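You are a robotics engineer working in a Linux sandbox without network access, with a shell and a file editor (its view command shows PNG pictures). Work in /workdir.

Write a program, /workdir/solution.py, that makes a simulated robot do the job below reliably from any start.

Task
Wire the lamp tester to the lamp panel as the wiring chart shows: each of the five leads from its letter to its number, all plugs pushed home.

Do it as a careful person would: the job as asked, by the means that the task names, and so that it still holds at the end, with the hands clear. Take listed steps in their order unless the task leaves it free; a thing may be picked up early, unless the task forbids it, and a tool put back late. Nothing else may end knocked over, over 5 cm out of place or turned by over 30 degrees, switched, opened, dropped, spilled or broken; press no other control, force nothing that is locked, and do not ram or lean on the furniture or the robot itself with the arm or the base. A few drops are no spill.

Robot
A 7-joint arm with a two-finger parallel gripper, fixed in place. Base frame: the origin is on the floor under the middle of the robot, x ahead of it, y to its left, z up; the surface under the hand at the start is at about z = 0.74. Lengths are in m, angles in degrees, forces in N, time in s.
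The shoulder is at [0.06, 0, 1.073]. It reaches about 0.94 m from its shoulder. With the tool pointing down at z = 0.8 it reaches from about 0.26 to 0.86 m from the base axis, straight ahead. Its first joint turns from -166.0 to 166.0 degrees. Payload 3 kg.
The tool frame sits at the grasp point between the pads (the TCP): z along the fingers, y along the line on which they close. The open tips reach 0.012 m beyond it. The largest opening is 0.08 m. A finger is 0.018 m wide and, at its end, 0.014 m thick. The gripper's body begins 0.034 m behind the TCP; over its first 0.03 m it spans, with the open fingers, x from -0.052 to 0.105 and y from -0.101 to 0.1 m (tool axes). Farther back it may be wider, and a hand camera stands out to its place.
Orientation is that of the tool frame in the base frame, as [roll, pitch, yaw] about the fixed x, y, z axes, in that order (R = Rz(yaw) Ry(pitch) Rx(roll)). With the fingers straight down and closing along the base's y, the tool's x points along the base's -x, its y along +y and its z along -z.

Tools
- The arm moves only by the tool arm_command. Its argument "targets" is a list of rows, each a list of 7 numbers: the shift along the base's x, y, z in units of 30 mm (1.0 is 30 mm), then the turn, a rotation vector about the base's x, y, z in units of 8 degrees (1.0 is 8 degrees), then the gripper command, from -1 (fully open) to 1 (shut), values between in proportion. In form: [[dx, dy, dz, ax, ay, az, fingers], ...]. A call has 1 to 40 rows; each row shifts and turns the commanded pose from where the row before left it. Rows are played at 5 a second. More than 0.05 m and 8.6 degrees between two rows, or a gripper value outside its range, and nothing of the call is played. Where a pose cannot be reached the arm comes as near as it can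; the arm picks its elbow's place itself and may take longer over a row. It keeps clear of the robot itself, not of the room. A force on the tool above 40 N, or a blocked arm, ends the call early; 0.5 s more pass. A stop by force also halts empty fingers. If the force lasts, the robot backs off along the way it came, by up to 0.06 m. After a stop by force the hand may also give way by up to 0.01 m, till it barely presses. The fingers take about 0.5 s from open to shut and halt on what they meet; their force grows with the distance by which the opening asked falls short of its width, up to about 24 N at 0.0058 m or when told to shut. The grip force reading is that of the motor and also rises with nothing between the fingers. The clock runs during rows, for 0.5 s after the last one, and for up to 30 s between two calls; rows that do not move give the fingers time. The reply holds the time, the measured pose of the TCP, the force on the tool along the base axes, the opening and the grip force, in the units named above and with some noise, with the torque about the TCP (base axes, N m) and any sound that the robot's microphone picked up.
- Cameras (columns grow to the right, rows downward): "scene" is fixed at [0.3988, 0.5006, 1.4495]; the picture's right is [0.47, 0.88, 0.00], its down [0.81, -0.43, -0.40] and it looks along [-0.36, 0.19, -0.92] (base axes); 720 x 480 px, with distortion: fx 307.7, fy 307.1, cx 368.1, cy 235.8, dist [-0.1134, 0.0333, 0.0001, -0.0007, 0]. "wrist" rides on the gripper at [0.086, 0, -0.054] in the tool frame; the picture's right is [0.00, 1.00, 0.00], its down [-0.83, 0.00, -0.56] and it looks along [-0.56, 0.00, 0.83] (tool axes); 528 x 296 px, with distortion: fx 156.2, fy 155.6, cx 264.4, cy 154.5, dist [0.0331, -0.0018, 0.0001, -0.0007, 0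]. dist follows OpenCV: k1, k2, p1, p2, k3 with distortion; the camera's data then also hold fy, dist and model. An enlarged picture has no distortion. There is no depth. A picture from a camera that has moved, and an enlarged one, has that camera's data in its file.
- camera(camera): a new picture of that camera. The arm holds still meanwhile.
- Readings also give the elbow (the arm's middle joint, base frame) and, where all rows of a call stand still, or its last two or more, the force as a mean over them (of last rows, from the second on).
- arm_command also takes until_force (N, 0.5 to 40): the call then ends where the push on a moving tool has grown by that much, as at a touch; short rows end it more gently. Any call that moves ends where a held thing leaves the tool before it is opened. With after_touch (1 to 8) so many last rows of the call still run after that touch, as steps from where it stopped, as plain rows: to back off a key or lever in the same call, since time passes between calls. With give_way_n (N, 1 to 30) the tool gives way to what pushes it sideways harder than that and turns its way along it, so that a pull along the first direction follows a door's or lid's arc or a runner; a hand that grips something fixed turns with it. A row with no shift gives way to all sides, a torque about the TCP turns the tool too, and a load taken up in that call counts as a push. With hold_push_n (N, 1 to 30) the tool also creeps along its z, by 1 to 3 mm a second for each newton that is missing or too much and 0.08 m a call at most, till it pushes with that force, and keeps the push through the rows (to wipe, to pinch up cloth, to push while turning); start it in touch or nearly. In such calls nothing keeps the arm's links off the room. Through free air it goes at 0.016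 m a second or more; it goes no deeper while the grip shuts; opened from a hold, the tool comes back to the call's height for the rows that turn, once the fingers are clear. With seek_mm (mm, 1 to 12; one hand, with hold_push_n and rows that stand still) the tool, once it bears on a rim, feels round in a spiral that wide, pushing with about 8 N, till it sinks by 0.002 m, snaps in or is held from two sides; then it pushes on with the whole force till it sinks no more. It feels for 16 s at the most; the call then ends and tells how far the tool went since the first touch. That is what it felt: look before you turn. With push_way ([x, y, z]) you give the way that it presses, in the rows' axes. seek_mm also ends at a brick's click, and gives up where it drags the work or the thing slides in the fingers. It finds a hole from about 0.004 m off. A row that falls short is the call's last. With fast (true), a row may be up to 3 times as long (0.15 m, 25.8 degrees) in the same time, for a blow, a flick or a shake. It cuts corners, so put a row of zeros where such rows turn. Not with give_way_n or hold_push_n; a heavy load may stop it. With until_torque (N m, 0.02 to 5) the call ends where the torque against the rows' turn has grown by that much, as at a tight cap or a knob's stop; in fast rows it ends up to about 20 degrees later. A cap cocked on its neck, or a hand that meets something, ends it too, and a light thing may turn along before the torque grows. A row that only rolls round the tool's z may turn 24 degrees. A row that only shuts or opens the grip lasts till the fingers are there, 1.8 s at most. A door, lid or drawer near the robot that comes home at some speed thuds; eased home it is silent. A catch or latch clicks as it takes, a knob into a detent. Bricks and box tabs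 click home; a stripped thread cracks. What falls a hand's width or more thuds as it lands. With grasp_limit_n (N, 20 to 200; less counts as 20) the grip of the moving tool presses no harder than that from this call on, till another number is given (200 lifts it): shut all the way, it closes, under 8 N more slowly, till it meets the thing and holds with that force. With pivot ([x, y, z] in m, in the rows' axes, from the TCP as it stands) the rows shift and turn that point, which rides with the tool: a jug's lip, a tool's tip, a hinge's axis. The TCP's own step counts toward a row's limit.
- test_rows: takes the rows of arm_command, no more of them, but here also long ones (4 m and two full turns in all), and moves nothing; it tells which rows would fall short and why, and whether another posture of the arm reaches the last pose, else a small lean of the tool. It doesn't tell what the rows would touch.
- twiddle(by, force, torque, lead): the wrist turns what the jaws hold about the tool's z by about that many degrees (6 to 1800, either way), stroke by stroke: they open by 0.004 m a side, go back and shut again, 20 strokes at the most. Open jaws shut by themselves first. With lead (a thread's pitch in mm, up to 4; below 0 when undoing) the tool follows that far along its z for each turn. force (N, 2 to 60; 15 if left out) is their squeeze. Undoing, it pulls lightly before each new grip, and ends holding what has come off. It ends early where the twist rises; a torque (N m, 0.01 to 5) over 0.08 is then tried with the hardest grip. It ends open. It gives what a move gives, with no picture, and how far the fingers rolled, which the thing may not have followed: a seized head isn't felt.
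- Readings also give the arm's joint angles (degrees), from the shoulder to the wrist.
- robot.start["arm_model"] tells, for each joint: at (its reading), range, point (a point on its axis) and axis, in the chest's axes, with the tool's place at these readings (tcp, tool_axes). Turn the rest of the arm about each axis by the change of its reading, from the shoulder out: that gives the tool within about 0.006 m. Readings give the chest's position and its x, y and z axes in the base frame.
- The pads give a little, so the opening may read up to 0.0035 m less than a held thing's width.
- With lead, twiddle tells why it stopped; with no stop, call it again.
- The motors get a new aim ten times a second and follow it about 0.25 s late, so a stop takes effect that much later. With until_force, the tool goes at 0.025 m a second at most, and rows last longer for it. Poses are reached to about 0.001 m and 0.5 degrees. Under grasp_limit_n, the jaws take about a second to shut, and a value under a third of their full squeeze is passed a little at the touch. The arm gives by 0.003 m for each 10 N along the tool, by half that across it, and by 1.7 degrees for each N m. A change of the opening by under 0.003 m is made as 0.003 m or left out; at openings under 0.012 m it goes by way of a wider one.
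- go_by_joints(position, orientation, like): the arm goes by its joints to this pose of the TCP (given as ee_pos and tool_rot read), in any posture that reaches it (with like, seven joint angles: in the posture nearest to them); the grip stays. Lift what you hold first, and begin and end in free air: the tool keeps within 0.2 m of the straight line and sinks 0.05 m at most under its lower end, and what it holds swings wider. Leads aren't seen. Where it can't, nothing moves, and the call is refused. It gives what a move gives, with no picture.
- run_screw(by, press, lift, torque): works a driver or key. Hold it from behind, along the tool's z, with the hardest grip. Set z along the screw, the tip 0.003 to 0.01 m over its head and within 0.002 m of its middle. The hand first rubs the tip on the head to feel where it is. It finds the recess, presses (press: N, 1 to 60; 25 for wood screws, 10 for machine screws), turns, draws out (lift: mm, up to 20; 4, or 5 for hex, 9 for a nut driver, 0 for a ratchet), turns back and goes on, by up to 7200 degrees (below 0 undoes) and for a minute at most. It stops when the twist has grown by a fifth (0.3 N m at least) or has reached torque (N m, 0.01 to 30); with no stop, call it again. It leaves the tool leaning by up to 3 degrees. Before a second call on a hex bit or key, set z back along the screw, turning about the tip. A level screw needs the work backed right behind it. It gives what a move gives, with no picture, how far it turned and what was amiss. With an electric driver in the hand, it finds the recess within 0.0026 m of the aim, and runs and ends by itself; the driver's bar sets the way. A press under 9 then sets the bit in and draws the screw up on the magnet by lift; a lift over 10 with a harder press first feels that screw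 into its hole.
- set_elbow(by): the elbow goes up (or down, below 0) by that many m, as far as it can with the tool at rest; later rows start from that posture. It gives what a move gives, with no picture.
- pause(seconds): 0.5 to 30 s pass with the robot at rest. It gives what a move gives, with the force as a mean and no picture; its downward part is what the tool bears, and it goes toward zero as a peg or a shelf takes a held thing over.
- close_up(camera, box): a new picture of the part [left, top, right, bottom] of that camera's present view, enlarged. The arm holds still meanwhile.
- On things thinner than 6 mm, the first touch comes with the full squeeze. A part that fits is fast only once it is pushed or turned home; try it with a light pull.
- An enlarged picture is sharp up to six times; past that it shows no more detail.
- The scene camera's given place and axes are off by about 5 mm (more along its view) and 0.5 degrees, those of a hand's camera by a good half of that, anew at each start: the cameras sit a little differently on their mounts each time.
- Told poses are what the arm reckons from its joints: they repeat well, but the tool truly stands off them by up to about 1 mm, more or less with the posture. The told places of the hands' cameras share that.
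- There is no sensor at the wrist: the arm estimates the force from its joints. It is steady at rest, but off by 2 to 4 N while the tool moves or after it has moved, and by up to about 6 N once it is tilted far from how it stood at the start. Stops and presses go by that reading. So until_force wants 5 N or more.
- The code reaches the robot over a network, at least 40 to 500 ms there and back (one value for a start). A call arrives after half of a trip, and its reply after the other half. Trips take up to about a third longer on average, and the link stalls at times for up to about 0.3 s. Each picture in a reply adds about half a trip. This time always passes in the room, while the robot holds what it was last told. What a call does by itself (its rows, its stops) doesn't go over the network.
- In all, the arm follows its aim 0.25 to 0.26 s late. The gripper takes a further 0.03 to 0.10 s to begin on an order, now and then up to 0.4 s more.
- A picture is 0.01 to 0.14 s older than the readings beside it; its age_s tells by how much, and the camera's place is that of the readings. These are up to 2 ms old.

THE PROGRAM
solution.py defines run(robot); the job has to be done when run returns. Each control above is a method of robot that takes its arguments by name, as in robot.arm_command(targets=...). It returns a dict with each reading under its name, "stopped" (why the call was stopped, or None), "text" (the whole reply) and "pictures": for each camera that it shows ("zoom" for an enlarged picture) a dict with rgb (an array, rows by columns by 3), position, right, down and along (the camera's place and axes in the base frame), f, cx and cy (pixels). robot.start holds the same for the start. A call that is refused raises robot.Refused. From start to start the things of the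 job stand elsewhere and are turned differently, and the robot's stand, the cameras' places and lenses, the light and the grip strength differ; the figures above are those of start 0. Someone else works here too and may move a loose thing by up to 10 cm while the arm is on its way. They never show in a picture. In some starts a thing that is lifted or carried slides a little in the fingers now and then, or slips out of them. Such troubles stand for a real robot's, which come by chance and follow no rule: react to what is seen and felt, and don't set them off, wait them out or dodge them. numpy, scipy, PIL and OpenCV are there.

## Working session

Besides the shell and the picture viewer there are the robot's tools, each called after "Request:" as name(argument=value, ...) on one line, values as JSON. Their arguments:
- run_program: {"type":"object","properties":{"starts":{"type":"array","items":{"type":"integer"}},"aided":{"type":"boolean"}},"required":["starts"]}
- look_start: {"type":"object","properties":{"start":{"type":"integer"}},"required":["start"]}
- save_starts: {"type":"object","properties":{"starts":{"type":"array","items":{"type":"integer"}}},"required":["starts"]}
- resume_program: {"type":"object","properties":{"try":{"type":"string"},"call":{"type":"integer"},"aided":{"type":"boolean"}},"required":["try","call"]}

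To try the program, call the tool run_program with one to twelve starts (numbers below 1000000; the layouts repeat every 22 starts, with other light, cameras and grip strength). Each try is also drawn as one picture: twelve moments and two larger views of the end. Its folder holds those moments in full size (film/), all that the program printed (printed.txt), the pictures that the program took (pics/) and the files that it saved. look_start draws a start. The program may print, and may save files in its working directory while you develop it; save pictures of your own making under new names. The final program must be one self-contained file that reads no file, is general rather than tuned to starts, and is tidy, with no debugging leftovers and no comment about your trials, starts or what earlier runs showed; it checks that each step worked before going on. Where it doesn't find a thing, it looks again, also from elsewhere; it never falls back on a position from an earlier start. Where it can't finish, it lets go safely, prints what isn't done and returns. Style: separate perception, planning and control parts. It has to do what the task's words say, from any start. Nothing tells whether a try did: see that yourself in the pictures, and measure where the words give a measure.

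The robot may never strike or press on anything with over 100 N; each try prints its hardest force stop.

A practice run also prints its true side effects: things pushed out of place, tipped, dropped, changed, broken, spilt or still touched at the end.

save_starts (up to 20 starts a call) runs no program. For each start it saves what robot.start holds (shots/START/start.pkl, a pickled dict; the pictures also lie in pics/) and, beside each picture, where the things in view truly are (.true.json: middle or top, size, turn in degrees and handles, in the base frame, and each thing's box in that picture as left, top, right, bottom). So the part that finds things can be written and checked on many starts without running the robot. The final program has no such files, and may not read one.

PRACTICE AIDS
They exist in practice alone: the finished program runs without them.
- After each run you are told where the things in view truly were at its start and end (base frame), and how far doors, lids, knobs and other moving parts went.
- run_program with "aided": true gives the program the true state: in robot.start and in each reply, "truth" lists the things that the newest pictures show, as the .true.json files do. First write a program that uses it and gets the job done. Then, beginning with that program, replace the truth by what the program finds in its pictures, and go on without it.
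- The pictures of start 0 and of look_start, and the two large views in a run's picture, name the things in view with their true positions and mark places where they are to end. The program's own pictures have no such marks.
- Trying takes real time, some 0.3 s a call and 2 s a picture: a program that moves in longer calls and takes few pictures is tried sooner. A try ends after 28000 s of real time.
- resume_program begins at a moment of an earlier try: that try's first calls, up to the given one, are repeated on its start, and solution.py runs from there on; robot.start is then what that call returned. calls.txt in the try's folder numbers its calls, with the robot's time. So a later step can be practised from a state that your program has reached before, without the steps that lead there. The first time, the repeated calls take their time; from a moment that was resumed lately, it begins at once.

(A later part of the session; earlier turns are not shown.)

```bash
cd /workdir && ls && wc -l src/*.py && cat mk.sh && diff -r src src_028 && echo same
```

```text
base.py
cam.py
dbg_tail.py
dev.py
e1.py
e2.py
e3.py
ed.py
ev.py
exp1.py
hook.py
lg.sh
lg2.sh
lg3.sh
lib.py
mk.sh
mont.py
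pics
runs
shots
sol_keep.py
solution.py
src
src_015
src_019
src_022
src_023
src_025
src_028
start0
t1.py
t10.py
t11.py
t12.py
t13.py
t14.py
t15.py
t16.py
t17.py
t18.py
t19.py
t2.py
t20.py
t21.py
t22.py
t23.py
t24.py
t25.py
t26.py
t27.py
t28.py
t3.py
t4.py
t5.py
t6.py
t7.py
t8.py
t9.py
v
viz.py
  165 src/00_head.py
   98 src/10_view.py
  143 src/20_boxes.py
   83 src/30_chart.py
  234 src/40_leads.py
  120 src/45_plugs.py
  528 src/50_plan.py
  160 src/60_arm.py
  423 src/70_work.py
 1954 total
cat src/*.py > lib.py
cat lib.py hook.py > solution.py
same
```

```bash
cd /workdir && cat src/00_head.py src/10_view.py src/20_boxes.py
```

```text
"""Wire the lamp tester to the lamp panel as the wiring chart shows.

The file has four parts: the shapes of the things, perception, planning and control.
Lengths are in metres and angles in degrees, in the base frame unless told otherwise.
"""
import re
from dataclasses import dataclass, replace
from functools import cache
from itertools import islice, permutations, product

import cv2
import numpy as np
from scipy import ndimage
from scipy.optimize import least_squares
from scipy.spatial.transform import Rotation

# ======================================================================================
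# Shapes of the things
# ======================================================================================

UP = np.array([0.0, 0.0, 1.0])
BENCH_Z = 0.74

BOX_LENGTH, BOX_DEPTH, BOX_HEIGHT = 0.204, 0.078, 0.086
SOCKET_PITCH, SOCKET_HEIGHT, RING_RADIUS = 0.038, 0.040, 0.009
SOCKET_OFFSETS = SOCKET_PITCH * np.arange(-2, 3)
LAMP_WIDTH, LAMP_LENGTH, LAMP_HEIGHT = 0.013, 0.060, 0.088

PLUG_RADIUS, BODY_HALF = 0.006, 0.014
PIN_RADIUS, PIN_END, BOOT_END = 0.0026, 0.024, -0.024
CORD_RADIUS, LEAD_LENGTH = 0.0016, 0.478
SAG_START, SAG_END = 0.048, 0.186
COLOURS = ("red", "yellow", "green", "blue", "white")

CAMERA_PLACE = np.array([0.086, 0.0, -0.054])


def level(heading):
    """The horizontal unit vector with that heading."""
    return np.array([np.cos(np.radians(heading)), np.sin(np.radians(heading)), 0.0])


def heading_of(vector):
    return float(np.degrees(np.arctan2(vector[1], vector[0])))


def wrap(angle):
    return (angle + 180.0) % 360.0 - 180.0


def block_corners(low, high):
    return np.array([[x, y, z] for x in (low[0], high[0]) for y in (low[1], high[1])
                     for z in (low[2], high[2])])


def finger_blocks(opening):
    """Each finger's pad and link, as the low and high corners of blocks in the tool frame."""
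    blocks = []
    for side in (-1.0, 1.0):
        for wide, inner, outer, back, front in ((0.009, 0.0, 0.0145, -0.007, 0.012),
                                                (0.0105, 0.008, 0.021, -0.016, -0.007),
                                                (0.0105, 0.008, 0.026, -0.034, -0.016)):
            span = sorted([side * (opening / 2 + inner), side * (opening / 2 + outer)])
            blocks.append((np.array([-wide, span[0], back]), np.array([wide, span[1], front])))
    return blocks


@dataclass(frozen=True)
class Frame:
    """The place of a thing and its axes, as columns. A plug's are its pin, its left and its up."""
    origin: np.ndarray
    axes: np.ndarray

    @classmethod
    def level(cls, origin, heading):
        return cls(origin, np.column_stack([level(heading), level(heading + 90.0), UP]))

    def at(self, local):
        return self.origin + np.asarray(local) @ self.axes.T

    def local(self, points):
        return (np.asarray(points) - self.origin) @ self.axes

    def carrying(self, inner):
        """A frame that is given within this one, as seen from the room."""
        return Frame(self.at(inner.origin), self.axes @ inner.axes)

    def holding(self, outer):
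        """A frame of the room, as seen from within this one."""
        return Frame(self.local(outer.origin), self.axes.T @ outer.axes)


@dataclass(frozen=True)
class Pose:
    """A pose of the TCP, the camera towards the heading.

    The fingers point down, tipped forward by tilt; the wrist then leans to the left by lean.
    The heading is not wrapped, so that it also tells which way round the wrist is turned.
    """
    position: np.ndarray
    heading: float
    tilt: float = 0.0
    lean: float = 0.0

    @property
    def axes(self):
        angles = [self.heading, 180.0 - self.lean, self.tilt]
        return Rotation.from_euler("ZXY", angles, degrees=True).as_matrix()

    @property
    def frame(self):
        return Frame(self.position, self.axes)

    def shifted(self, shift):
        return replace(self, position=self.position + shift)

    def towards(self, other, share):
        return Pose(*(mine + share * (theirs - mine) for mine, theirs in (
            (self.position, other.position), (self.heading, other.heading),
            (self.tilt, other.tilt), (self.lean, other.lean))))

    def placing(self, local, point):
        """The same orientation, with that point of the tool at this point of the room."""
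        return replace(self, position=point - self.axes @ local)


@dataclass
class Box:
    """A box with five sockets: the middle socket, and the heading that leads into it."""
    centre: np.ndarray
    heading: float

    @property
    def inward(self):
        return level(self.heading)

    @property
    def right(self):
        return level(self.heading - 90.0)

    def socket(self, index):
        return self.centre + SOCKET_OFFSETS[index] * self.right


@dataclass(eq=False)
class Socket:
    """A socket, the colour of the lead that belongs in it, and whether a plug sits in it."""
    name: str
    mouth: Frame
    colour: str
    filled: bool = False

    @property
    def heading(self):
        return heading_of(self.mouth.axes[:, 0])

    def plug(self, gap=0.0, roll=0.0):
        """Where a plug is that stands that far short of home."""
        axes = self.mouth.axes @ Rotation.from_euler("x", -roll, degrees=True).as_matrix()
        return Frame(self.mouth.at([-BODY_HALF - gap, 0.0, 0.0]), axes)


class Trouble(Exception):
    """A step did not work."""


# ======================================================================================
# Perception
# ======================================================================================

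def camera_frame(picture, mount=None):
    """The camera's place and axes; mount is its shift and turn from what the picture tells."""
    told = Frame(np.asarray(picture["position"], float),
                 np.column_stack([picture["right"], picture["down"], picture["along"]]))
    return told if mount is None else told.carrying(Frame(mount[:3], Rotation.from_rotvec(mount[3:]).as_matrix()))


class View:
    """A picture with its camera; hand is the tool's frame and the fingers' opening at the time."""

    def __init__(self, picture, mount=None, hand=None):
        self.picture, self.hand = picture, hand
        self.rgb = np.asarray(picture["rgb"], np.float32)
        self.focal = np.array([picture["f"], picture.get("fy", picture["f"])], float)
        self.middle = np.array([picture["cx"], picture["cy"]], float)
        self.dist = np.asarray(picture.get("dist", np.zeros(5)), float)
        self.camera = camera_frame(picture, mount)
        self.position = self.camera.origin

    def pixels(self, points):
        local = self.camera.local(points)
        flat = local[..., :2] / np.maximum(local[..., 2:], 1e-4)
        square = (flat ** 2).sum(-1, keepdims=True)
        bent = flat * (1.0 + self.dist[0] * square + self.dist[1] * square ** 2)
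        return np.where(square < 5.0, bent * self.focal + self.middle, -1e3)

    def sample(self, points):
        """The colours at a two-dimensional array of points, and which of them are in view."""
        pixels = self.pixels(points).astype(np.float32)
        size = np.array(self.rgb.shape[1::-1]) - 1
        seen = ((pixels >= 0) & (pixels <= size)).all(-1)
        colours = cv2.remap(self.rgb, pixels, None, cv2.INTER_LINEAR,
                            borderMode=cv2.BORDER_REPLICATE)
        return colours, seen

    def behind_hand(self, points):
        """Which of a two-dimensional array of points the fingers hide."""
        tool, opening = self.hand
        mask = np.zeros(self.rgb.shape[:2], np.uint8)
        for low, high in finger_blocks(opening):
            outline = self.pixels(tool.at(block_corners(low - 0.002, high + 0.002)))
            cv2.fillConvexPoly(mask, cv2.convexHull(outline.astype(np.int32)), 1)
        return cv2.remap(mask, self.pixels(points).astype(np.float32), None, cv2.INTER_NEAREST) > 0


class Sheet:
    """A grid of cells on a plane, laid out like a picture round a middle point."""

    def __init__(self, middle, right, up, width, height, cell):
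        self.middle, self.right, self.up, self.cell = np.asarray(middle), right, up, cell
        self.half = np.round([width / cell / 2, height / cell / 2]).astype(int)
        self.shape = (2 * self.half[1] + 1, 2 * self.half[0] + 1)

    @classmethod
    def flat(cls, middle, heading, width, height, cell):
        return cls(middle, level(heading - 90.0), level(heading), width, height, cell)

    def points(self, cells=None):
        if cells is None:
            cells = np.stack(np.meshgrid(np.arange(self.shape[1]), np.arange(self.shape[0])), -1)
        offset = (np.asarray(cells, float) - self.half) * self.cell
        return self.middle + offset[..., :1] * self.right - offset[..., 1:] * self.up

    def cells(self, points):
        offset = np.asarray(points) - self.middle
        return np.stack([offset @ self.right, -offset @ self.up], -1) / self.cell + self.half


def ramp(value, low, high):
    """Rises from 0 at low to 1 at high."""
    return np.clip((value - low) / (high - low), 0.0, 1.0)


def hue_logs(rgb):
    """Red and blue against green, as logarithms: these change little in a shadow."""
    logs = np.log(rgb + 6.0)
    return logs[..., 0] - logs[..., 1], logs[..., 2] - logs[..., 1]


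def turned_pattern(pattern, heading, reach, cell):
    """A filter for a flat sheet, from a pattern over (ahead, aside) turned from the sheet's up."""
    steps = np.arange(-round(reach / cell), round(reach / cell) + 1) * cell
    right, up = np.meshgrid(steps, -steps)
    turn = np.radians(heading)
    ahead = up * np.cos(turn) - right * np.sin(turn)
    aside = right * np.cos(turn) + up * np.sin(turn)
    return pattern(ahead, aside).astype(np.float32)


def contrast(inside, outside):
    """Filter weights that give the mean over one region less the mean over another."""
    return inside / inside.sum() - outside / outside.sum()


# ---- the two boxes --------------------------------------------------------------------

def lamp_pattern(ahead, aside):
    off_lamp = np.abs(aside[..., None] - SOCKET_OFFSETS).min(-1)
    lamps = (off_lamp < LAMP_WIDTH / 2) & (np.abs(ahead) < LAMP_LENGTH / 2)
    top = (np.abs(aside) < BOX_LENGTH / 2 + 0.01) & (np.abs(ahead) < BOX_DEPTH / 2 + 0.01)
    return contrast(lamps, top & ~lamps)


def find_panel(view):
    """The lamp panel, by the five orange lamps on its top, or None. It faces the robot."""
    sheet = Sheet.flat([0.2, 0.0, BENCH_Z + LAMP_HEIGHT], 90.0, 1.6, 2.0, 0.004)
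    rgb, seen = view.sample(sheet.points())
    red, blue = hue_logs(rgb)
    orange = ramp(red, 0.08, 0.25) * ramp(-blue, 0.08, 0.28) * ramp(rgb[..., 0], 70, 130) * seen
    best = (0.0, None, None)
    for turn in range(0, 180, 3):
        match = cv2.filter2D(orange.astype(np.float32), -1,
                             turned_pattern(lamp_pattern, turn, 0.125, sheet.cell))
        _, score, _, cell = cv2.minMaxLoc(match)
        if score > best[0]:
            best = (score, cell, 90.0 + turn)
    score, cell, heading = best
    if score < 0.4:
        return None, score
    top = sheet.points(cell)
    if level(heading) @ top < 0:
        heading += 180.0
    centre = top - level(heading) * BOX_DEPTH / 2 - UP * (LAMP_HEIGHT - SOCKET_HEIGHT)
    return Box(centre, wrap(heading)), score


def display_pattern(ahead, aside):
    glass = (np.abs(aside) < 0.039) & (np.abs(ahead) < 0.014)
    frame = (np.abs(aside) < 0.043) & (np.abs(ahead) < 0.018)
    top = (np.abs(aside) < BOX_LENGTH / 2) & (np.abs(ahead) < BOX_DEPTH / 2)
    return np.where(top, np.where(glass, 0.7, np.where(frame, 0.15, 1.0)), 0.4)


def find_tester(view, panel):
    """The lamp tester, by its pale top with a framed display, near the panel; or None."""
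    middle = panel.centre + UP * (BOX_HEIGHT - SOCKET_HEIGHT) + panel.inward * BOX_DEPTH / 2
    sheet = Sheet.flat(middle, panel.heading, 0.9, 0.4, 0.002)
    rgb, _ = view.sample(sheet.points())
    pale = rgb[..., :2].min(-1)
    best = (0.0, None, None)
    for turn in range(-20, 21, 2):
        pattern = turned_pattern(display_pattern, turn, 0.108, sheet.cell)[26:-26]
        _, score, _, cell = cv2.minMaxLoc(cv2.matchTemplate(pale, pattern, cv2.TM_CCOEFF_NORMED))
        if score > best[0]:
            best = (score, np.add(cell, np.array(pattern.shape[::-1]) // 2), panel.heading + turn)
    score, cell, heading = best
    if score < 0.5:
        return None
    return Box(sheet.points(cell) - level(heading) * BOX_DEPTH / 2 - UP * (BOX_HEIGHT - SOCKET_HEIGHT), heading)


def ring_rim(rgb, guess, radius):
    """The middle of a socket's ring, from its rim in a square-on picture; None if unclear."""
    angles = np.linspace(0.0, 2.0 * np.pi, 60, endpoint=False)
    spokes = np.column_stack([np.cos(angles), np.sin(angles)])
    radii = radius * np.linspace(0.62, 1.4, 48)
    middle = np.asarray(guess, float)
    for _ in range(3):
        cells = middle + spokes[:, None] * radii[:, None]
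        rings = cv2.remap(rgb, cells.astype(np.float32), None, cv2.INTER_LINEAR)
        change = np.median(rings[:, -10:], (0, 1)) - np.median(rings[:, :10], (0, 1))
        if np.linalg.norm(change) < 8.0:
            return None
        slope = ndimage.gaussian_filter1d(rings @ change, 2.0, axis=1, order=1)
        weight = np.maximum(slope - 0.5 * slope.max(1, keepdims=True), 0.0) + 1e-9
        rim = weight @ radii / weight.sum(1)
        shape = np.column_stack([spokes, np.ones(len(angles)), np.cos(2 * angles), np.sin(2 * angles)])
        fit = least_squares(lambda terms: shape @ terms - rim, [0, 0, radius, 0, 0],
                            loss="soft_l1", f_scale=0.01 * radius)
        middle = middle + fit.x[:2]
    round_enough = np.median(np.abs(fit.fun)) < 0.03 * radius and abs(fit.x[2] / radius - 1) < 0.15
    return middle if round_enough else None


def find_sockets(view, box):
    """The pixels of the box's sockets, by their index, in a view of its front."""
    sheet = Sheet(box.centre, box.right, UP, 0.26, 0.07, 0.0004)
    rgb, seen = view.sample(sheet.points())
    radius = RING_RADIUS / sheet.cell
    smooth = cv2.GaussianBlur(rgb[..., 0], (0, 0), 1.5)
    steps = np.arange(-35, 36)
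    distance = np.hypot(*np.meshgrid(steps, steps)) / radius
    ring = contrast((distance > 0.55) & (distance < 0.95), (distance > 1.05) & (distance < 1.45))
    disc = np.abs(cv2.filter2D(np.log(smooth + 20.0), -1, ring.astype(np.float32))) * seen
    slack = ndimage.maximum_filter(disc, 11)
    shifts = np.round(SOCKET_OFFSETS / sheet.cell).astype(int)
    row = ndimage.uniform_filter(sum(np.roll(slack, -shift, axis=1) for shift in shifts), 5)
    row[:, np.abs(np.arange(sheet.shape[1]) - sheet.half[0]) > 0.018 / sheet.cell] = 0.0
    row[np.abs(np.arange(sheet.shape[0]) - sheet.half[1]) > 0.018 / sheet.cell] = 0.0
    best = {}
    for _ in range(3):
        column, line = cv2.minMaxLoc(row)[3]
        if row[line, column] <= 0.0 or len(best) >= 4:
            break
        row[line - 15:line + 16] = 0.0
        found = {}
        for index, shift in enumerate(shifts):
            corner = np.array([column + shift - 10, line - 10])
            guess = corner + cv2.minMaxLoc(disc[corner[1]:corner[1] + 21, corner[0]:corner[0] + 21])[3]
            if seen[guess[1] - 30:guess[1] + 31, guess[0] - 30:guess[0] + 31].all():
                middle = ring_rim(rgb, guess, radius)
                if middle is not None:
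                    found[index] = view.pixels(sheet.points(middle))
        best = max(best, found, key=len)
    return best


def adjust(sightings, boxes):
    """Fits the hand camera's mount and the boxes to the sockets seen from several poses.

    A sighting is (picture, number of the box, {index of the socket: pixel}). Each picture
    may be off by a small shift of its own, as the told poses are. Also gives the misfit,
    which is below 1 where the sightings agree.
    """
    start = np.concatenate([np.zeros(6)] + [[*box.centre, box.heading] for box in boxes]
                           + [np.zeros(3 * len(sightings))])
    spread = np.array([0.003] * 3 + [0.006] * 3 + [0.03, 0.03, 0.03, 5.0] * 2 + [0.0003] * 3 * len(sightings))

    def unpack(terms):
        return terms[:6], [Box(terms[6 + 4 * n:9 + 4 * n], terms[9 + 4 * n]) for n in range(2)]

    def misses(terms):
        mount, trials = unpack(terms)
        heights = [box.centre[2] - BENCH_Z - SOCKET_HEIGHT for box in trials]
        parts = [(terms - start) / spread, [(heights[0] - heights[1]) / 0.0005, heights[0] / 0.002]]
        for (picture, number, pixels), shift in zip(sightings, terms[14:].reshape(-1, 3)):
            local = camera_frame(picture, mount).local([trials[number].socket(i) - shift for i in pixels])
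            seen = (np.array(list(pixels.values())) - [picture["cx"], picture["cy"]]) / picture["f"]
            parts.append(((local[:, :2] / local[:, 2:] - seen) / 0.0008).ravel())
        return np.concatenate(parts)

    rough = least_squares(misses, start, x_scale=spread)
    fit = least_squares(misses, rough.x, x_scale=spread, loss="soft_l1", f_scale=2.0)
    return *unpack(fit.x), float(np.sqrt(np.mean(fit.fun ** 2)))
```

```bash
cd /workdir && cat src/30_chart.py src/40_leads.py src/45_plugs.py
```

```text
# ---- the wiring chart -----------------------------------------------------------------

HUES = {"red": 0.0, "yellow": -82.0, "green": -150.0, "blue": 125.0}


def blobs(mask):
    """The pixels (column, row) of each connected part of a mask, largest first."""
    labels, _ = ndimage.label(mask, np.ones((3, 3)))
    parts = [np.column_stack(indices[::-1]) for indices in ndimage.value_indices(labels, ignore_value=0).values()]
    return sorted(parts, key=len, reverse=True)


def glyph(rgb):
    """The shape of the one sign in a square-on picture, at a standard size; None if there is none."""
    grey = rgb.mean(-1)
    ink = np.abs(grey - np.median(grey))
    middle = np.array(ink.shape[::-1]) / 2
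    for part in blobs(ink > max(0.45 * np.percentile(ink, 98), 10.0))[:3]:
        low, high = part.min(0), part.max(0) + 1
        if (np.abs((low + high) / 2 - middle) < 0.6 * middle).all():
            shape = cv2.resize(ink[low[1]:high[1], low[0]:high[0]], (16, 20), interpolation=cv2.INTER_AREA)
            shape = cv2.GaussianBlur(shape, (0, 0), 0.8).ravel()
            return (shape - shape.mean()) / (shape.std() * np.sqrt(shape.size) + 1e-9)
    return None


def socket_labels(view, box):
    """The signs above the box's sockets."""
    sheets = [Sheet(box.socket(index) + 0.027 * UP, box.right, UP, 0.034, 0.028, 0.0004) for index in range(5)]
    return [glyph(view.sample(sheet.points())[0]) for sheet in sheets]


def chart_bars(rgb):
    """The left and right end of each of the chart's four coloured bars; None if they do not show."""
    red, blue = hue_logs(rgb)
    options = []
    for hue in HUES.values():
        tinted = (np.hypot(red, blue) > 0.45) & (np.abs(wrap(np.degrees(np.arctan2(blue, red)) - hue)) < 30.0)
        bars = []
        for part in (part for gap in (7, 31, 61) for part in blobs(ndimage.binary_closing(tinted, np.ones((1, gap))))[:4]):
            corners = cv2.boxPoints(cv2.minAreaRect(part.astype(np.int32)))
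            corners = corners[np.argsort(corners[:, 0])]
            ends = np.array([corners[:2].mean(0), corners[2:].mean(0)])
            if ends[1, 0] - ends[0, 0] > max(40.0, 4.0 * abs(corners[0, 1] - corners[1, 1])):
                bars.append(ends)
        options.append(bars)

    def ragged(bars):
        ends = np.array(bars)
        return ends[..., 0].std(0).sum() / (ends[:, 1, 0] - ends[:, 0, 0]).mean()
    bars = min(product(*options), key=ragged, default=None)
    return dict(zip(HUES, bars)) if bars is not None and ragged(bars) < 0.15 else None


def read_chart(view, labels):
    """For each colour, the indices of its sockets on the two boxes; None if that is unclear.

    The signs at the ends of the coloured bars are matched with the boxes' labels. The white
    lead, whose bar hardly shows on the paper, gets the sockets that are left.
    """
    bars = chart_bars(view.rgb)
    if bars is None:
        return None
    rows = sorted(bars.values(), key=lambda ends: ends[:, 1].mean())
    steps = np.diff([ends[:, 1].mean() for ends in rows])
    spaces = 4 if steps.max() > 1.5 * steps.min() else 3
    straight = np.float32([[0, 0], [400, 0], [0, 64 * spaces], [400, 64 * spaces]]) + np.float32([150, 64])
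    warp = cv2.getPerspectiveTransform(np.vstack([rows[0], rows[-1]]), straight)
    page = cv2.warpPerspective(view.rgb, warp, (700, 400), borderMode=cv2.BORDER_REPLICATE)
    lines = [int(cv2.perspectiveTransform(ends[None], warp)[0, :, 1].mean()) for ends in bars.values()]
    sockets = []
    for signs, left in zip(labels, (25, 565)):
        read = [glyph(page[line - 34:line + 34, left:left + 110]) for line in lines]
        if any(sign is None for sign in read + signs):
            return None
        likeness = np.array(read) @ np.array(signs).T
        found = likeness.argmax(1).tolist()
        if len(set(found)) < 4 or likeness.max(1).min() < 0.6:
            return None
        sockets.append(found + list(set(range(5)) - set(found)))
    return dict(zip(COLOURS, zip(*sockets)))


# ---- the leads on the bench -----------------------------------------------------------

def mat_hue(rgb):
    """The hue of the blue mat, which tells the picture's colour cast."""
    red, blue = hue_logs(rgb)
    bluish = (red < -0.22) & (red > -0.8) & (blue > 0.08) & (blue < 0.42) & (rgb[..., 1] > 40)
    if bluish.sum() < 200:
        raise Trouble("the bench's mat is not in view")
    return np.array([np.median(red[bluish]), np.median(blue[bluish])])


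def lead_shades(rgb, hue, spread):
    """How much each pixel looks like each lead, and like the mat, from 0 to 1."""
    red, blue = np.subtract(hue_logs(rgb), hue[:, None, None])
    mat = ramp(-np.abs(red), -0.2, -0.12) * ramp(-np.abs(blue), -0.14, -0.08)
    weight = mat.astype(np.float32) + 1e-4
    around = (cv2.GaussianBlur(rgb * weight[..., None], (0, 0), spread)
              / cv2.GaussianBlur(weight, (0, 0), spread)[..., None])
    brighter = np.log((rgb + 6.0) / (around + 6.0))
    shades = {
        "red": ramp(red, 0.5, 0.8) * ramp(blue + 0.5 * red, -0.15, 0.05),
        "yellow": ramp(-blue, 0.35, 0.65) * ramp(red, 0.0, 0.15) * ramp(-blue - 0.5 * red, 0.1, 0.3),
        "green": ramp(-blue, 0.15, 0.45) * ramp(-red, -0.05, 0.1),
        "blue": ramp(blue, 0.07, 0.2) * ramp(-np.abs(red), -0.55, -0.4) * ramp(rgb[..., 2], 35, 55),
        "white": (ramp(brighter[..., 0], 0.25, 0.55) * ramp(brighter[..., 2], -0.2, -0.05)
                  * ramp(red, 0.1, 0.25) * ramp(-red, -0.7, -0.58) * ramp(blue, -0.48, -0.38)),
    }
    return {name: shade.astype(np.float32) for name, shade in shades.items()}, mat


@dataclass
class Plug:
    """A plug that lies on the bench: the middle of its body, and where its pin points."""
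    colour: str
    centre: np.ndarray
    heading: float
    score: float = 0.0

    def at(self, ahead, left=0.0):
        return (self.centre + np.multiply.outer(ahead, level(self.heading))
                + np.multiply.outer(left, level(self.heading + 90.0)))

    @property
    def frame(self):
        return Frame.level(self.centre, self.heading)

    def count_in(self, plugs):
        """How many of those plugs have this one's colour and lay about here."""
        return sum(other.colour == self.colour and np.linalg.norm(other.centre - self.centre) < 0.015
                   for other in plugs)


def patch(ahead, aside, step=0.001):
    """Sample points (ahead, aside) over a range of each: first the left half, then the right."""
    along = np.arange(ahead[0], ahead[1] + 1e-6, 2 * step)
    across = np.arange(aside[0], aside[1] + 1e-6, step)
    return np.stack(np.meshgrid(along, np.concatenate([across, -across]))).reshape(2, -1)


PLUG_BODY = patch((-0.013, 0.013), (0.0005, 0.0055))
PLUG_FLANKS = patch((-0.013, 0.013), (0.007, 0.010))
PLUG_SHOULDERS = patch((-0.023, -0.016), (0.0055, 0.0085))
PLUG_PIN = patch((0.017, 0.021), (0.0005, 0.0015))
PLUG_NOSE = np.hstack([patch((0.0155, 0.0215), (0.0035, 0.0065)), patch((0.026, 0.032), (0.0005, 0.0015))])
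PLUG_TAIL = np.hstack([patch((-0.023, -0.015), (0.0005, 0.0025)), patch((-0.036, -0.024), (0.0005, 0.0005))])
PLUG_AROUND = patch((-0.024, 0.024), (0.010, 0.018), 0.004)


class BenchMap:
    """What lies on the bench in front of the boxes, seen from above in one view."""

    def __init__(self, view, sheet, room, hue=None):
        self.sheet, self.eye = sheet, view.position
        self.points = points = sheet.points()
        rgb, self.seen = view.sample(points)
        self.seen &= ~view.behind_hand(points)
        for box in room.boxes:
            self.seen &= ~hidden(view.position, points, Frame.level(box.centre, box.heading),
                                 (-0.002, -BOX_LENGTH / 2 - 0.002, -0.1),
                                 (1.0, BOX_LENGTH / 2 + 0.002, BOX_HEIGHT - SOCKET_HEIGHT))
        for socket in room.filled:
            self.seen &= ~hidden(view.position, points, socket.mouth, (-0.036, -0.008, -0.006), (0.0, 0.008, 0.006))
        self.hue = mat_hue(rgb[self.seen]) if hue is None else hue
        shades, mat = lead_shades(rgb, self.hue, 0.008 / sheet.cell)
        self.mat = (mat > 0.5) & self.seen
        self.top = self.bench_top()
        self.shades = {name: shade * self.seen for name, shade in shades.items()}
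        self.shades["white"] *= self.top
        plain = np.max(list(self.shades.values()), axis=0) < 0.5
        self.foreign = self.opened(self.top & self.seen & ~self.mat & plain & (rgb.max(-1) > 50), 0.005)
        red, blue = hue_logs(rgb)
        self.grey = ramp(-np.hypot(red - self.hue[0] - 0.42, blue - self.hue[1] + 0.22), -0.36, -0.24)
        self.rgb = rgb
        self.in_front = np.abs(room.right(points)) < BOX_LENGTH + 0.04
        self.hanging = {colour: np.zeros(sheet.shape) for colour in COLOURS}
        for socket in room.filled:
            reach = np.linalg.norm((points - socket.mouth.origin)[..., :2], axis=-1)
            rise = (socket.mouth.origin[2] - sheet.middle[2]) * ramp(-reach, -SAG_END, -SAG_START)
            self.hanging[socket.colour] = np.maximum(self.hanging[socket.colour], rise)
        self.leads = {colour: self.plumbed(colour, shade) for colour, shade in self.shades.items()}

    def shown(self, points):
        """Where points above the map show on it."""
        share = (self.eye[2] - self.sheet.middle[2]) / (self.eye[2] - points[..., 2:])
        return self.eye + share * (points - self.eye)

    def plumbed(self, colour, shade):
        """A lead's shade, moved to the cells over which its cord hangs from its sockets."""
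        rise = self.hanging[colour]
        return self.read(shade, self.shown(self.points + rise[..., None] * UP)) if rise.any() else shade

    def cord_gaps(self, colour):
        """How far each cell lies from the cords of the other leads that are plugged in."""
        cords = np.zeros(self.sheet.shape, bool)
        for other, lead in self.leads.items():
            if other != colour and self.hanging[other].any():
                for part in blobs(self.opened(lead > 0.5, 0.002) & self.in_front):
                    cords[part[:, 1], part[:, 0]] |= np.ptp(part, axis=0).max() * self.sheet.cell > 0.015
        return self.distances(cords)

    def disc(self, width):
        return cv2.getStructuringElement(cv2.MORPH_ELLIPSE, (int(round(width / self.sheet.cell)) | 1,) * 2)

    def opened(self, mask, width):
        """The parts of a mask that are at least that wide."""
        return cv2.morphologyEx(mask.astype(np.uint8), cv2.MORPH_OPEN, self.disc(width)) > 0

    def distances(self, mask):
        """How far each cell lies from the mask."""
        return cv2.distanceTransform((~mask).astype(np.uint8), cv2.DIST_L2, 5) * self.sheet.cell

    def stroke(self, points, width):
        """The cells along a line of that width through the points."""
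        mask = np.zeros(self.sheet.shape, np.uint8)
        cv2.polylines(mask, [np.round(self.sheet.cells(points)).astype(np.int32)], False, 1,
                      int(round(width / self.sheet.cell)))
        return mask > 0

    def bench_top(self):
        """The cells over the bench: the hull of the mat, a little inside its edges."""
        solid = self.opened(self.mat, 0.012).astype(np.uint8)
        top = np.zeros(self.sheet.shape, np.uint8)
        if solid.any():
            cv2.fillConvexPoly(top, cv2.convexHull(cv2.findNonZero(solid)), 1)
        return cv2.erode(top, self.disc(0.004)) > 0

    def read(self, layer, points):
        """A layer's values at a list or a two-dimensional array of points."""
        cells = self.sheet.cells(points).astype(np.float32)
        values = cv2.remap(np.asarray(layer, np.float32), cells.reshape(len(cells), -1, 2), None, cv2.INTER_LINEAR)
        return values.reshape(cells.shape[:-1])

    def others(self, colour):
        return np.max([shade for name, shade in self.shades.items() if name != colour], axis=0)

    def plugs(self, colour):
        """What may be plugs of that colour, best first. An unclear one has to show its cord."""
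        own, plugs = self.shades[colour], []
        others = np.maximum(self.others(colour), ~self.seen)
        for _ in range(4):
            solid = cv2.GaussianBlur(own, (0, 0), 0.0035 / self.sheet.cell)
            peaks = (solid > 0.55) & (solid == ndimage.maximum_filter(solid, int(0.012 / self.sheet.cell)))
            cells = sorted((part.mean(0) for part in blobs(peaks)), key=lambda cell: -solid[int(cell[1]), int(cell[0])])
            found = [self.fit_plug(colour, own, np.maximum(own, 0.55 * others), self.sheet.points(cell))
                     for cell in cells[:6]]
            found = [plug for plug in found if self.read(self.seen, plug.at(np.array([-0.01, 0.0, 0.01]))).mean() > 0.5]
            found = [plug for plug in found if plug.score > 0.8 or plug.score > 0.4
                     and len(self.cord(colour, plug.at(BOOT_END), plug.heading + 180.0, 0.08)) > 5]
            if not found:
                break
            plugs.append(max(found, key=lambda plug: plug.score))
            taken = self.stroke(plugs[-1].at(np.array([-0.016, 0.009])), 0.016)
            own, others = own * ~taken, others * ~taken
        return sorted(plugs, key=lambda plug: -plug.score)

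    def fit_plug(self, colour, own, covered, near):
        def likeness(centres, headings):
            turn = np.radians(headings)[:, None]

            def samples(layer, part):
                x = centres[:, :1] + part[0] * np.cos(turn) - part[1] * np.sin(turn)
                y = centres[:, 1:2] + part[0] * np.sin(turn) + part[1] * np.cos(turn)
                return self.read(layer, np.stack([x, y, np.zeros_like(x)], -1))

            def mean(layer, part):
                return samples(layer, part).mean(1)

            def sides(part):
                """A plug may lie against its twin on one side, but hardly on both."""
                return np.sort(samples(own, part).reshape(len(turn), 2, -1).mean(2)) @ [0.75, 0.25]
            body = mean(covered, PLUG_BODY) * (0.5 + 0.4 * mean(covered, PLUG_TAIL) + 0.1 * mean(self.grey, PLUG_PIN))
            return (body - 0.5 * sides(PLUG_FLANKS) - 0.25 * sides(PLUG_SHOULDERS) - 0.35 * mean(own, PLUG_NOSE)
                    - 0.7 * mean(self.foreign, PLUG_AROUND))

        def best(trials):
            scores = likeness(np.array([t[0] for t in trials]), np.array([t[1] for t in trials]))
            return Plug(colour, *trials[int(scores.argmax())], float(scores.max()))

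        plug = best([(near + level(heading) * ahead + level(heading + 90.0) * left, heading)
                     for heading in range(0, 360, 12) for ahead in np.arange(-0.012, 0.0121, 0.004)
                     for left in (0.0, -0.004, 0.004)])
        for step in (1.0, 1.0, 0.5, 0.25):
            plug = best([(plug.at(0.002 * step * a, 0.001 * step * b), plug.heading + 4.0 * step * c)
                         for a in (0, -1, 1) for b in (0, -1, 1) for c in (0, -1, 1)])
        return plug

    def cord(self, colour, start, heading, length):
        """The line that a cord takes from a point on, in steps of 4 mm, as far as it shows."""
        own = cv2.GaussianBlur(self.shades[colour], (0, 0), 0.001 / self.sheet.cell)
        layer = np.maximum(own, 0.3 * np.maximum(self.others(colour), ~self.seen))
        bends = np.array([0.0, -4.0, 4.0, -9.0, 9.0, -16.0, 16.0])
        lines, headings, scores = start[None, None], np.array([heading], float), np.zeros(1)
        for _ in range(int(length / 0.004)):
            turned = (headings[:, None] + bends).ravel()
            step = 0.004 * np.column_stack([np.cos(np.radians(turned)), np.sin(np.radians(turned)), 0 * turned])
            ends = np.repeat(lines[:, -1], len(bends), 0) + step
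            gains = (scores[:, None] - (bends / 30.0) ** 2).ravel() + self.read(layer, ends)
            keep = np.argsort(-gains)[:60]
            lines = np.concatenate([lines[keep // len(bends)], ends[keep, None]], 1)
            headings, scores = turned[keep], gains[keep]
        shown = np.cumsum(self.read(own, lines[0]) - 0.3)
        return lines[0][:int(shown.argmax()) + 1]


def hidden(eye, points, frame, low, high):
    """Which points a block, given by its corners in a frame, hides from the eye or stands on."""
    start = frame.local(eye)
    way = frame.local(points) - start
    way = np.where(np.abs(way) < 1e-9, 1e-9, way)
    first, second = (low - start) / way, (high - start) / way
    enter, leave = np.minimum(first, second).max(-1), np.maximum(first, second).min(-1)
    return (enter < leave) & (enter < 1.0)


# ---- one plug from near by ------------------------------------------------------------

def colour_of(rgb):
    """The name of the lead's colour that these pixels are nearest to."""
    red, blue = hue_logs(np.median(np.reshape(rgb, (-1, 3)), axis=0))
    if np.hypot(red, blue) < 0.27:
        return "white"
    return min(HUES, key=lambda name: abs(wrap(heading_of([red, blue]) - HUES[name])))


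def top_colours(view, plug, back, front):
    """The colours that show on a plug's top, over a stretch of its length."""
    along, across = np.meshgrid(np.arange(back, front, 0.001), np.linspace(-0.004, 0.004, 9))
    return view.sample(plug.at(np.stack([along, across, 0.0 * along + PLUG_RADIUS], -1)))[0].reshape(-1, 3)


def plug_edges(eye):
    """Points on the edges of a plug that show from the eye, and how each edge runs there."""
    ahead = np.array([1.0, 0.0, 0.0])
    angles = np.radians(22.5 + 45.0 * np.arange(9))
    corners = np.column_stack([0 * angles, np.cos(angles), np.sin(angles)]) * PLUG_RADIUS / np.cos(angles[0])
    towards = (corners[:-1] + corners[1:]) @ eye / (2 * PLUG_RADIUS)
    facing, end = towards > PLUG_RADIUS, ahead * BODY_HALF
    lines = []
    for n in range(8):
        if facing[n] or facing[n - 1]:
            lines.append((corners[n] - end, corners[n] + end, 10))
        if facing[n]:
            lines += [(corners[n] + way * end, corners[n + 1] + way * end, 6) for way in (-1, 1)]
        elif eye[0] > 2 * BODY_HALF and towards[n] > -0.9 * np.linalg.norm(eye[1:]):
            lines.append((corners[n] + end, corners[n + 1] + end, 4))
    flank = np.cross(ahead, eye) / np.linalg.norm(eye[1:])
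    for side in (-flank, flank):
        lines += [(PIN_RADIUS * side + end, PIN_RADIUS * side + (PIN_END - 0.002) * ahead, 4),
                  (PIN_RADIUS * side + (PIN_END - 0.0015) * ahead, 0.0015 * side + PIN_END * ahead, 2),
                  (0.0036 * side - (BODY_HALF + 0.002) * ahead, 0.0028 * side + BOOT_END * ahead, 6)]
    points = [a + np.outer((np.arange(count) + 0.5) / count, b - a) for a, b, count in lines]
    runs = [np.tile((b - a) / np.linalg.norm(b - a), (count, 1)) for a, b, count in lines]
    return np.vstack(points), np.vstack(runs)


class PlugGauge:
    """Fits the edges of a plug to an enlarged picture, from where the plug is expected.

    Five terms tell how the plug differs from that: its shift ahead, left and up, how far
    its pin is tipped up and how far it is turned to the left.
    """
    GRAIN = np.array([0.0006, 0.0005, 0.002, 4.0, 3.0])

    def __init__(self, view, expected):
        self.view, self.expected = view, expected
        eye = expected.local(view.position)
        points, runs = plug_edges(eye)
        in_tool = view.hand[0].local(expected.at(points))
        between_pads = (np.abs(points[:, 1]) > 0.005) & (np.abs(in_tool) < [0.011, 0.007, 0.02]).all(1)
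        self.points, runs = points[~between_pads], runs[~between_pads]
        tangents = view.pixels(expected.at(self.points + 0.001 * runs)) - view.pixels(expected.at(self.points))
        self.normals = tangents[:, ::-1] * [1.0, -1.0] / np.linalg.norm(tangents, axis=1, keepdims=True)
        self.pixel = np.linalg.norm(eye) / view.focal[0]
        self.tints = view.rgb @ np.float32([[0.17, 1.0, 0.0], [0.17, -1.0, -1.0], [0.17, 0.0, 1.0]])
        self.light = cv2.GaussianBlur(view.rgb.mean(-1), (0, 0), 0.001 / self.pixel) + 15.0

    @staticmethod
    def change(terms):
        return Frame(terms[:3], Rotation.from_euler("zy", [terms[4], -terms[3]], degrees=True).as_matrix())

    def moved(self, terms):
        return self.expected.carrying(self.change(terms))

    def pixels(self, trials):
        turns = Rotation.from_euler("zy", trials[:, [4, 3]] * [1.0, -1.0], degrees=True).as_matrix()
        return self.view.pixels(self.expected.at(self.points @ turns.transpose(0, 2, 1) + trials[:, None, :3]))

    def steps(self, pixels, blur):
        """How much the picture changes across the edges, at rows of pixels."""
        def read(layer, places):
            return cv2.remap(layer, places.astype(np.float32), None, cv2.INTER_CUBIC,
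                             borderMode=cv2.BORDER_REPLICATE)
        spread = max(blur / self.pixel, 1.0)
        smooth = cv2.GaussianBlur(self.tints, (0, 0), spread)
        change = read(smooth, pixels + spread * self.normals) - read(smooth, pixels - spread * self.normals)
        return np.linalg.norm(change, axis=-1)

    def strength(self, pixels, blur):
        """From 0 to 1 for each pixel, how clear the edge is there, in light or in shadow."""
        light = cv2.remap(self.light, pixels.astype(np.float32), None, cv2.INTER_LINEAR,
                          borderMode=cv2.BORDER_REPLICATE)
        steps = self.steps(pixels, blur)
        return steps / (steps + 0.15 * light)

    def refine(self, terms, spans):
        """Moves the plug's edges onto the nearest edges of the picture."""
        for reach in (0.0007, 0.0005, 0.0004):
            pixels = self.pixels(terms[None])[0]
            offsets = np.linspace(-1.0, 1.0, 21) * max(reach / self.pixel, 2.5)
            steps = self.steps(pixels + offsets[:, None, None] * self.normals, 0.0001)
            peaks = np.maximum(steps - 0.7 * steps.max(0), 0.0) + 1e-9
            edges = pixels + (offsets @ peaks / peaks.sum(0))[:, None] * self.normals
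            inside = (steps.argmax(0) > 0) & (steps.argmax(0) < len(offsets) - 1)
            weights = self.strength(edges[None], 0.0001)[0] * inside

            def misses(trial):
                across = ((self.pixels(trial[None])[0] - edges) * self.normals).sum(1)
                return np.concatenate([weights * across / 0.3, trial / spans])
            terms = least_squares(misses, terms, x_scale=spans, loss="soft_l1").x
        return terms, float(self.strength(self.pixels(terms[None]), 0.00015).mean())

    def fit(self, spans):
        """The five terms, each sought within its span, and how well they fit."""
        spans = np.maximum(spans, 0.02 * self.GRAIN)
        counts = (spans // self.GRAIN).astype(int)
        trials = np.reshape(np.meshgrid(*[np.arange(-count, count + 1) for count in counts]), (5, -1)).T * self.GRAIN
        trials = trials[np.argsort(-self.strength(self.pixels(trials), 0.0003).mean(1))]
        fits = []
        while len(trials) and len(fits) < 7:
            fits.append(self.refine(trials[0], spans))
            trials = trials[(np.abs(trials - trials[0]) > self.GRAIN * [1.1, 9.0, 1.1, 1.1, 9.0]).any(1)]
        return max(fits, key=lambda fit: fit[1] - 0.01 * ((fit[0] / spans) ** 2).sum())
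```

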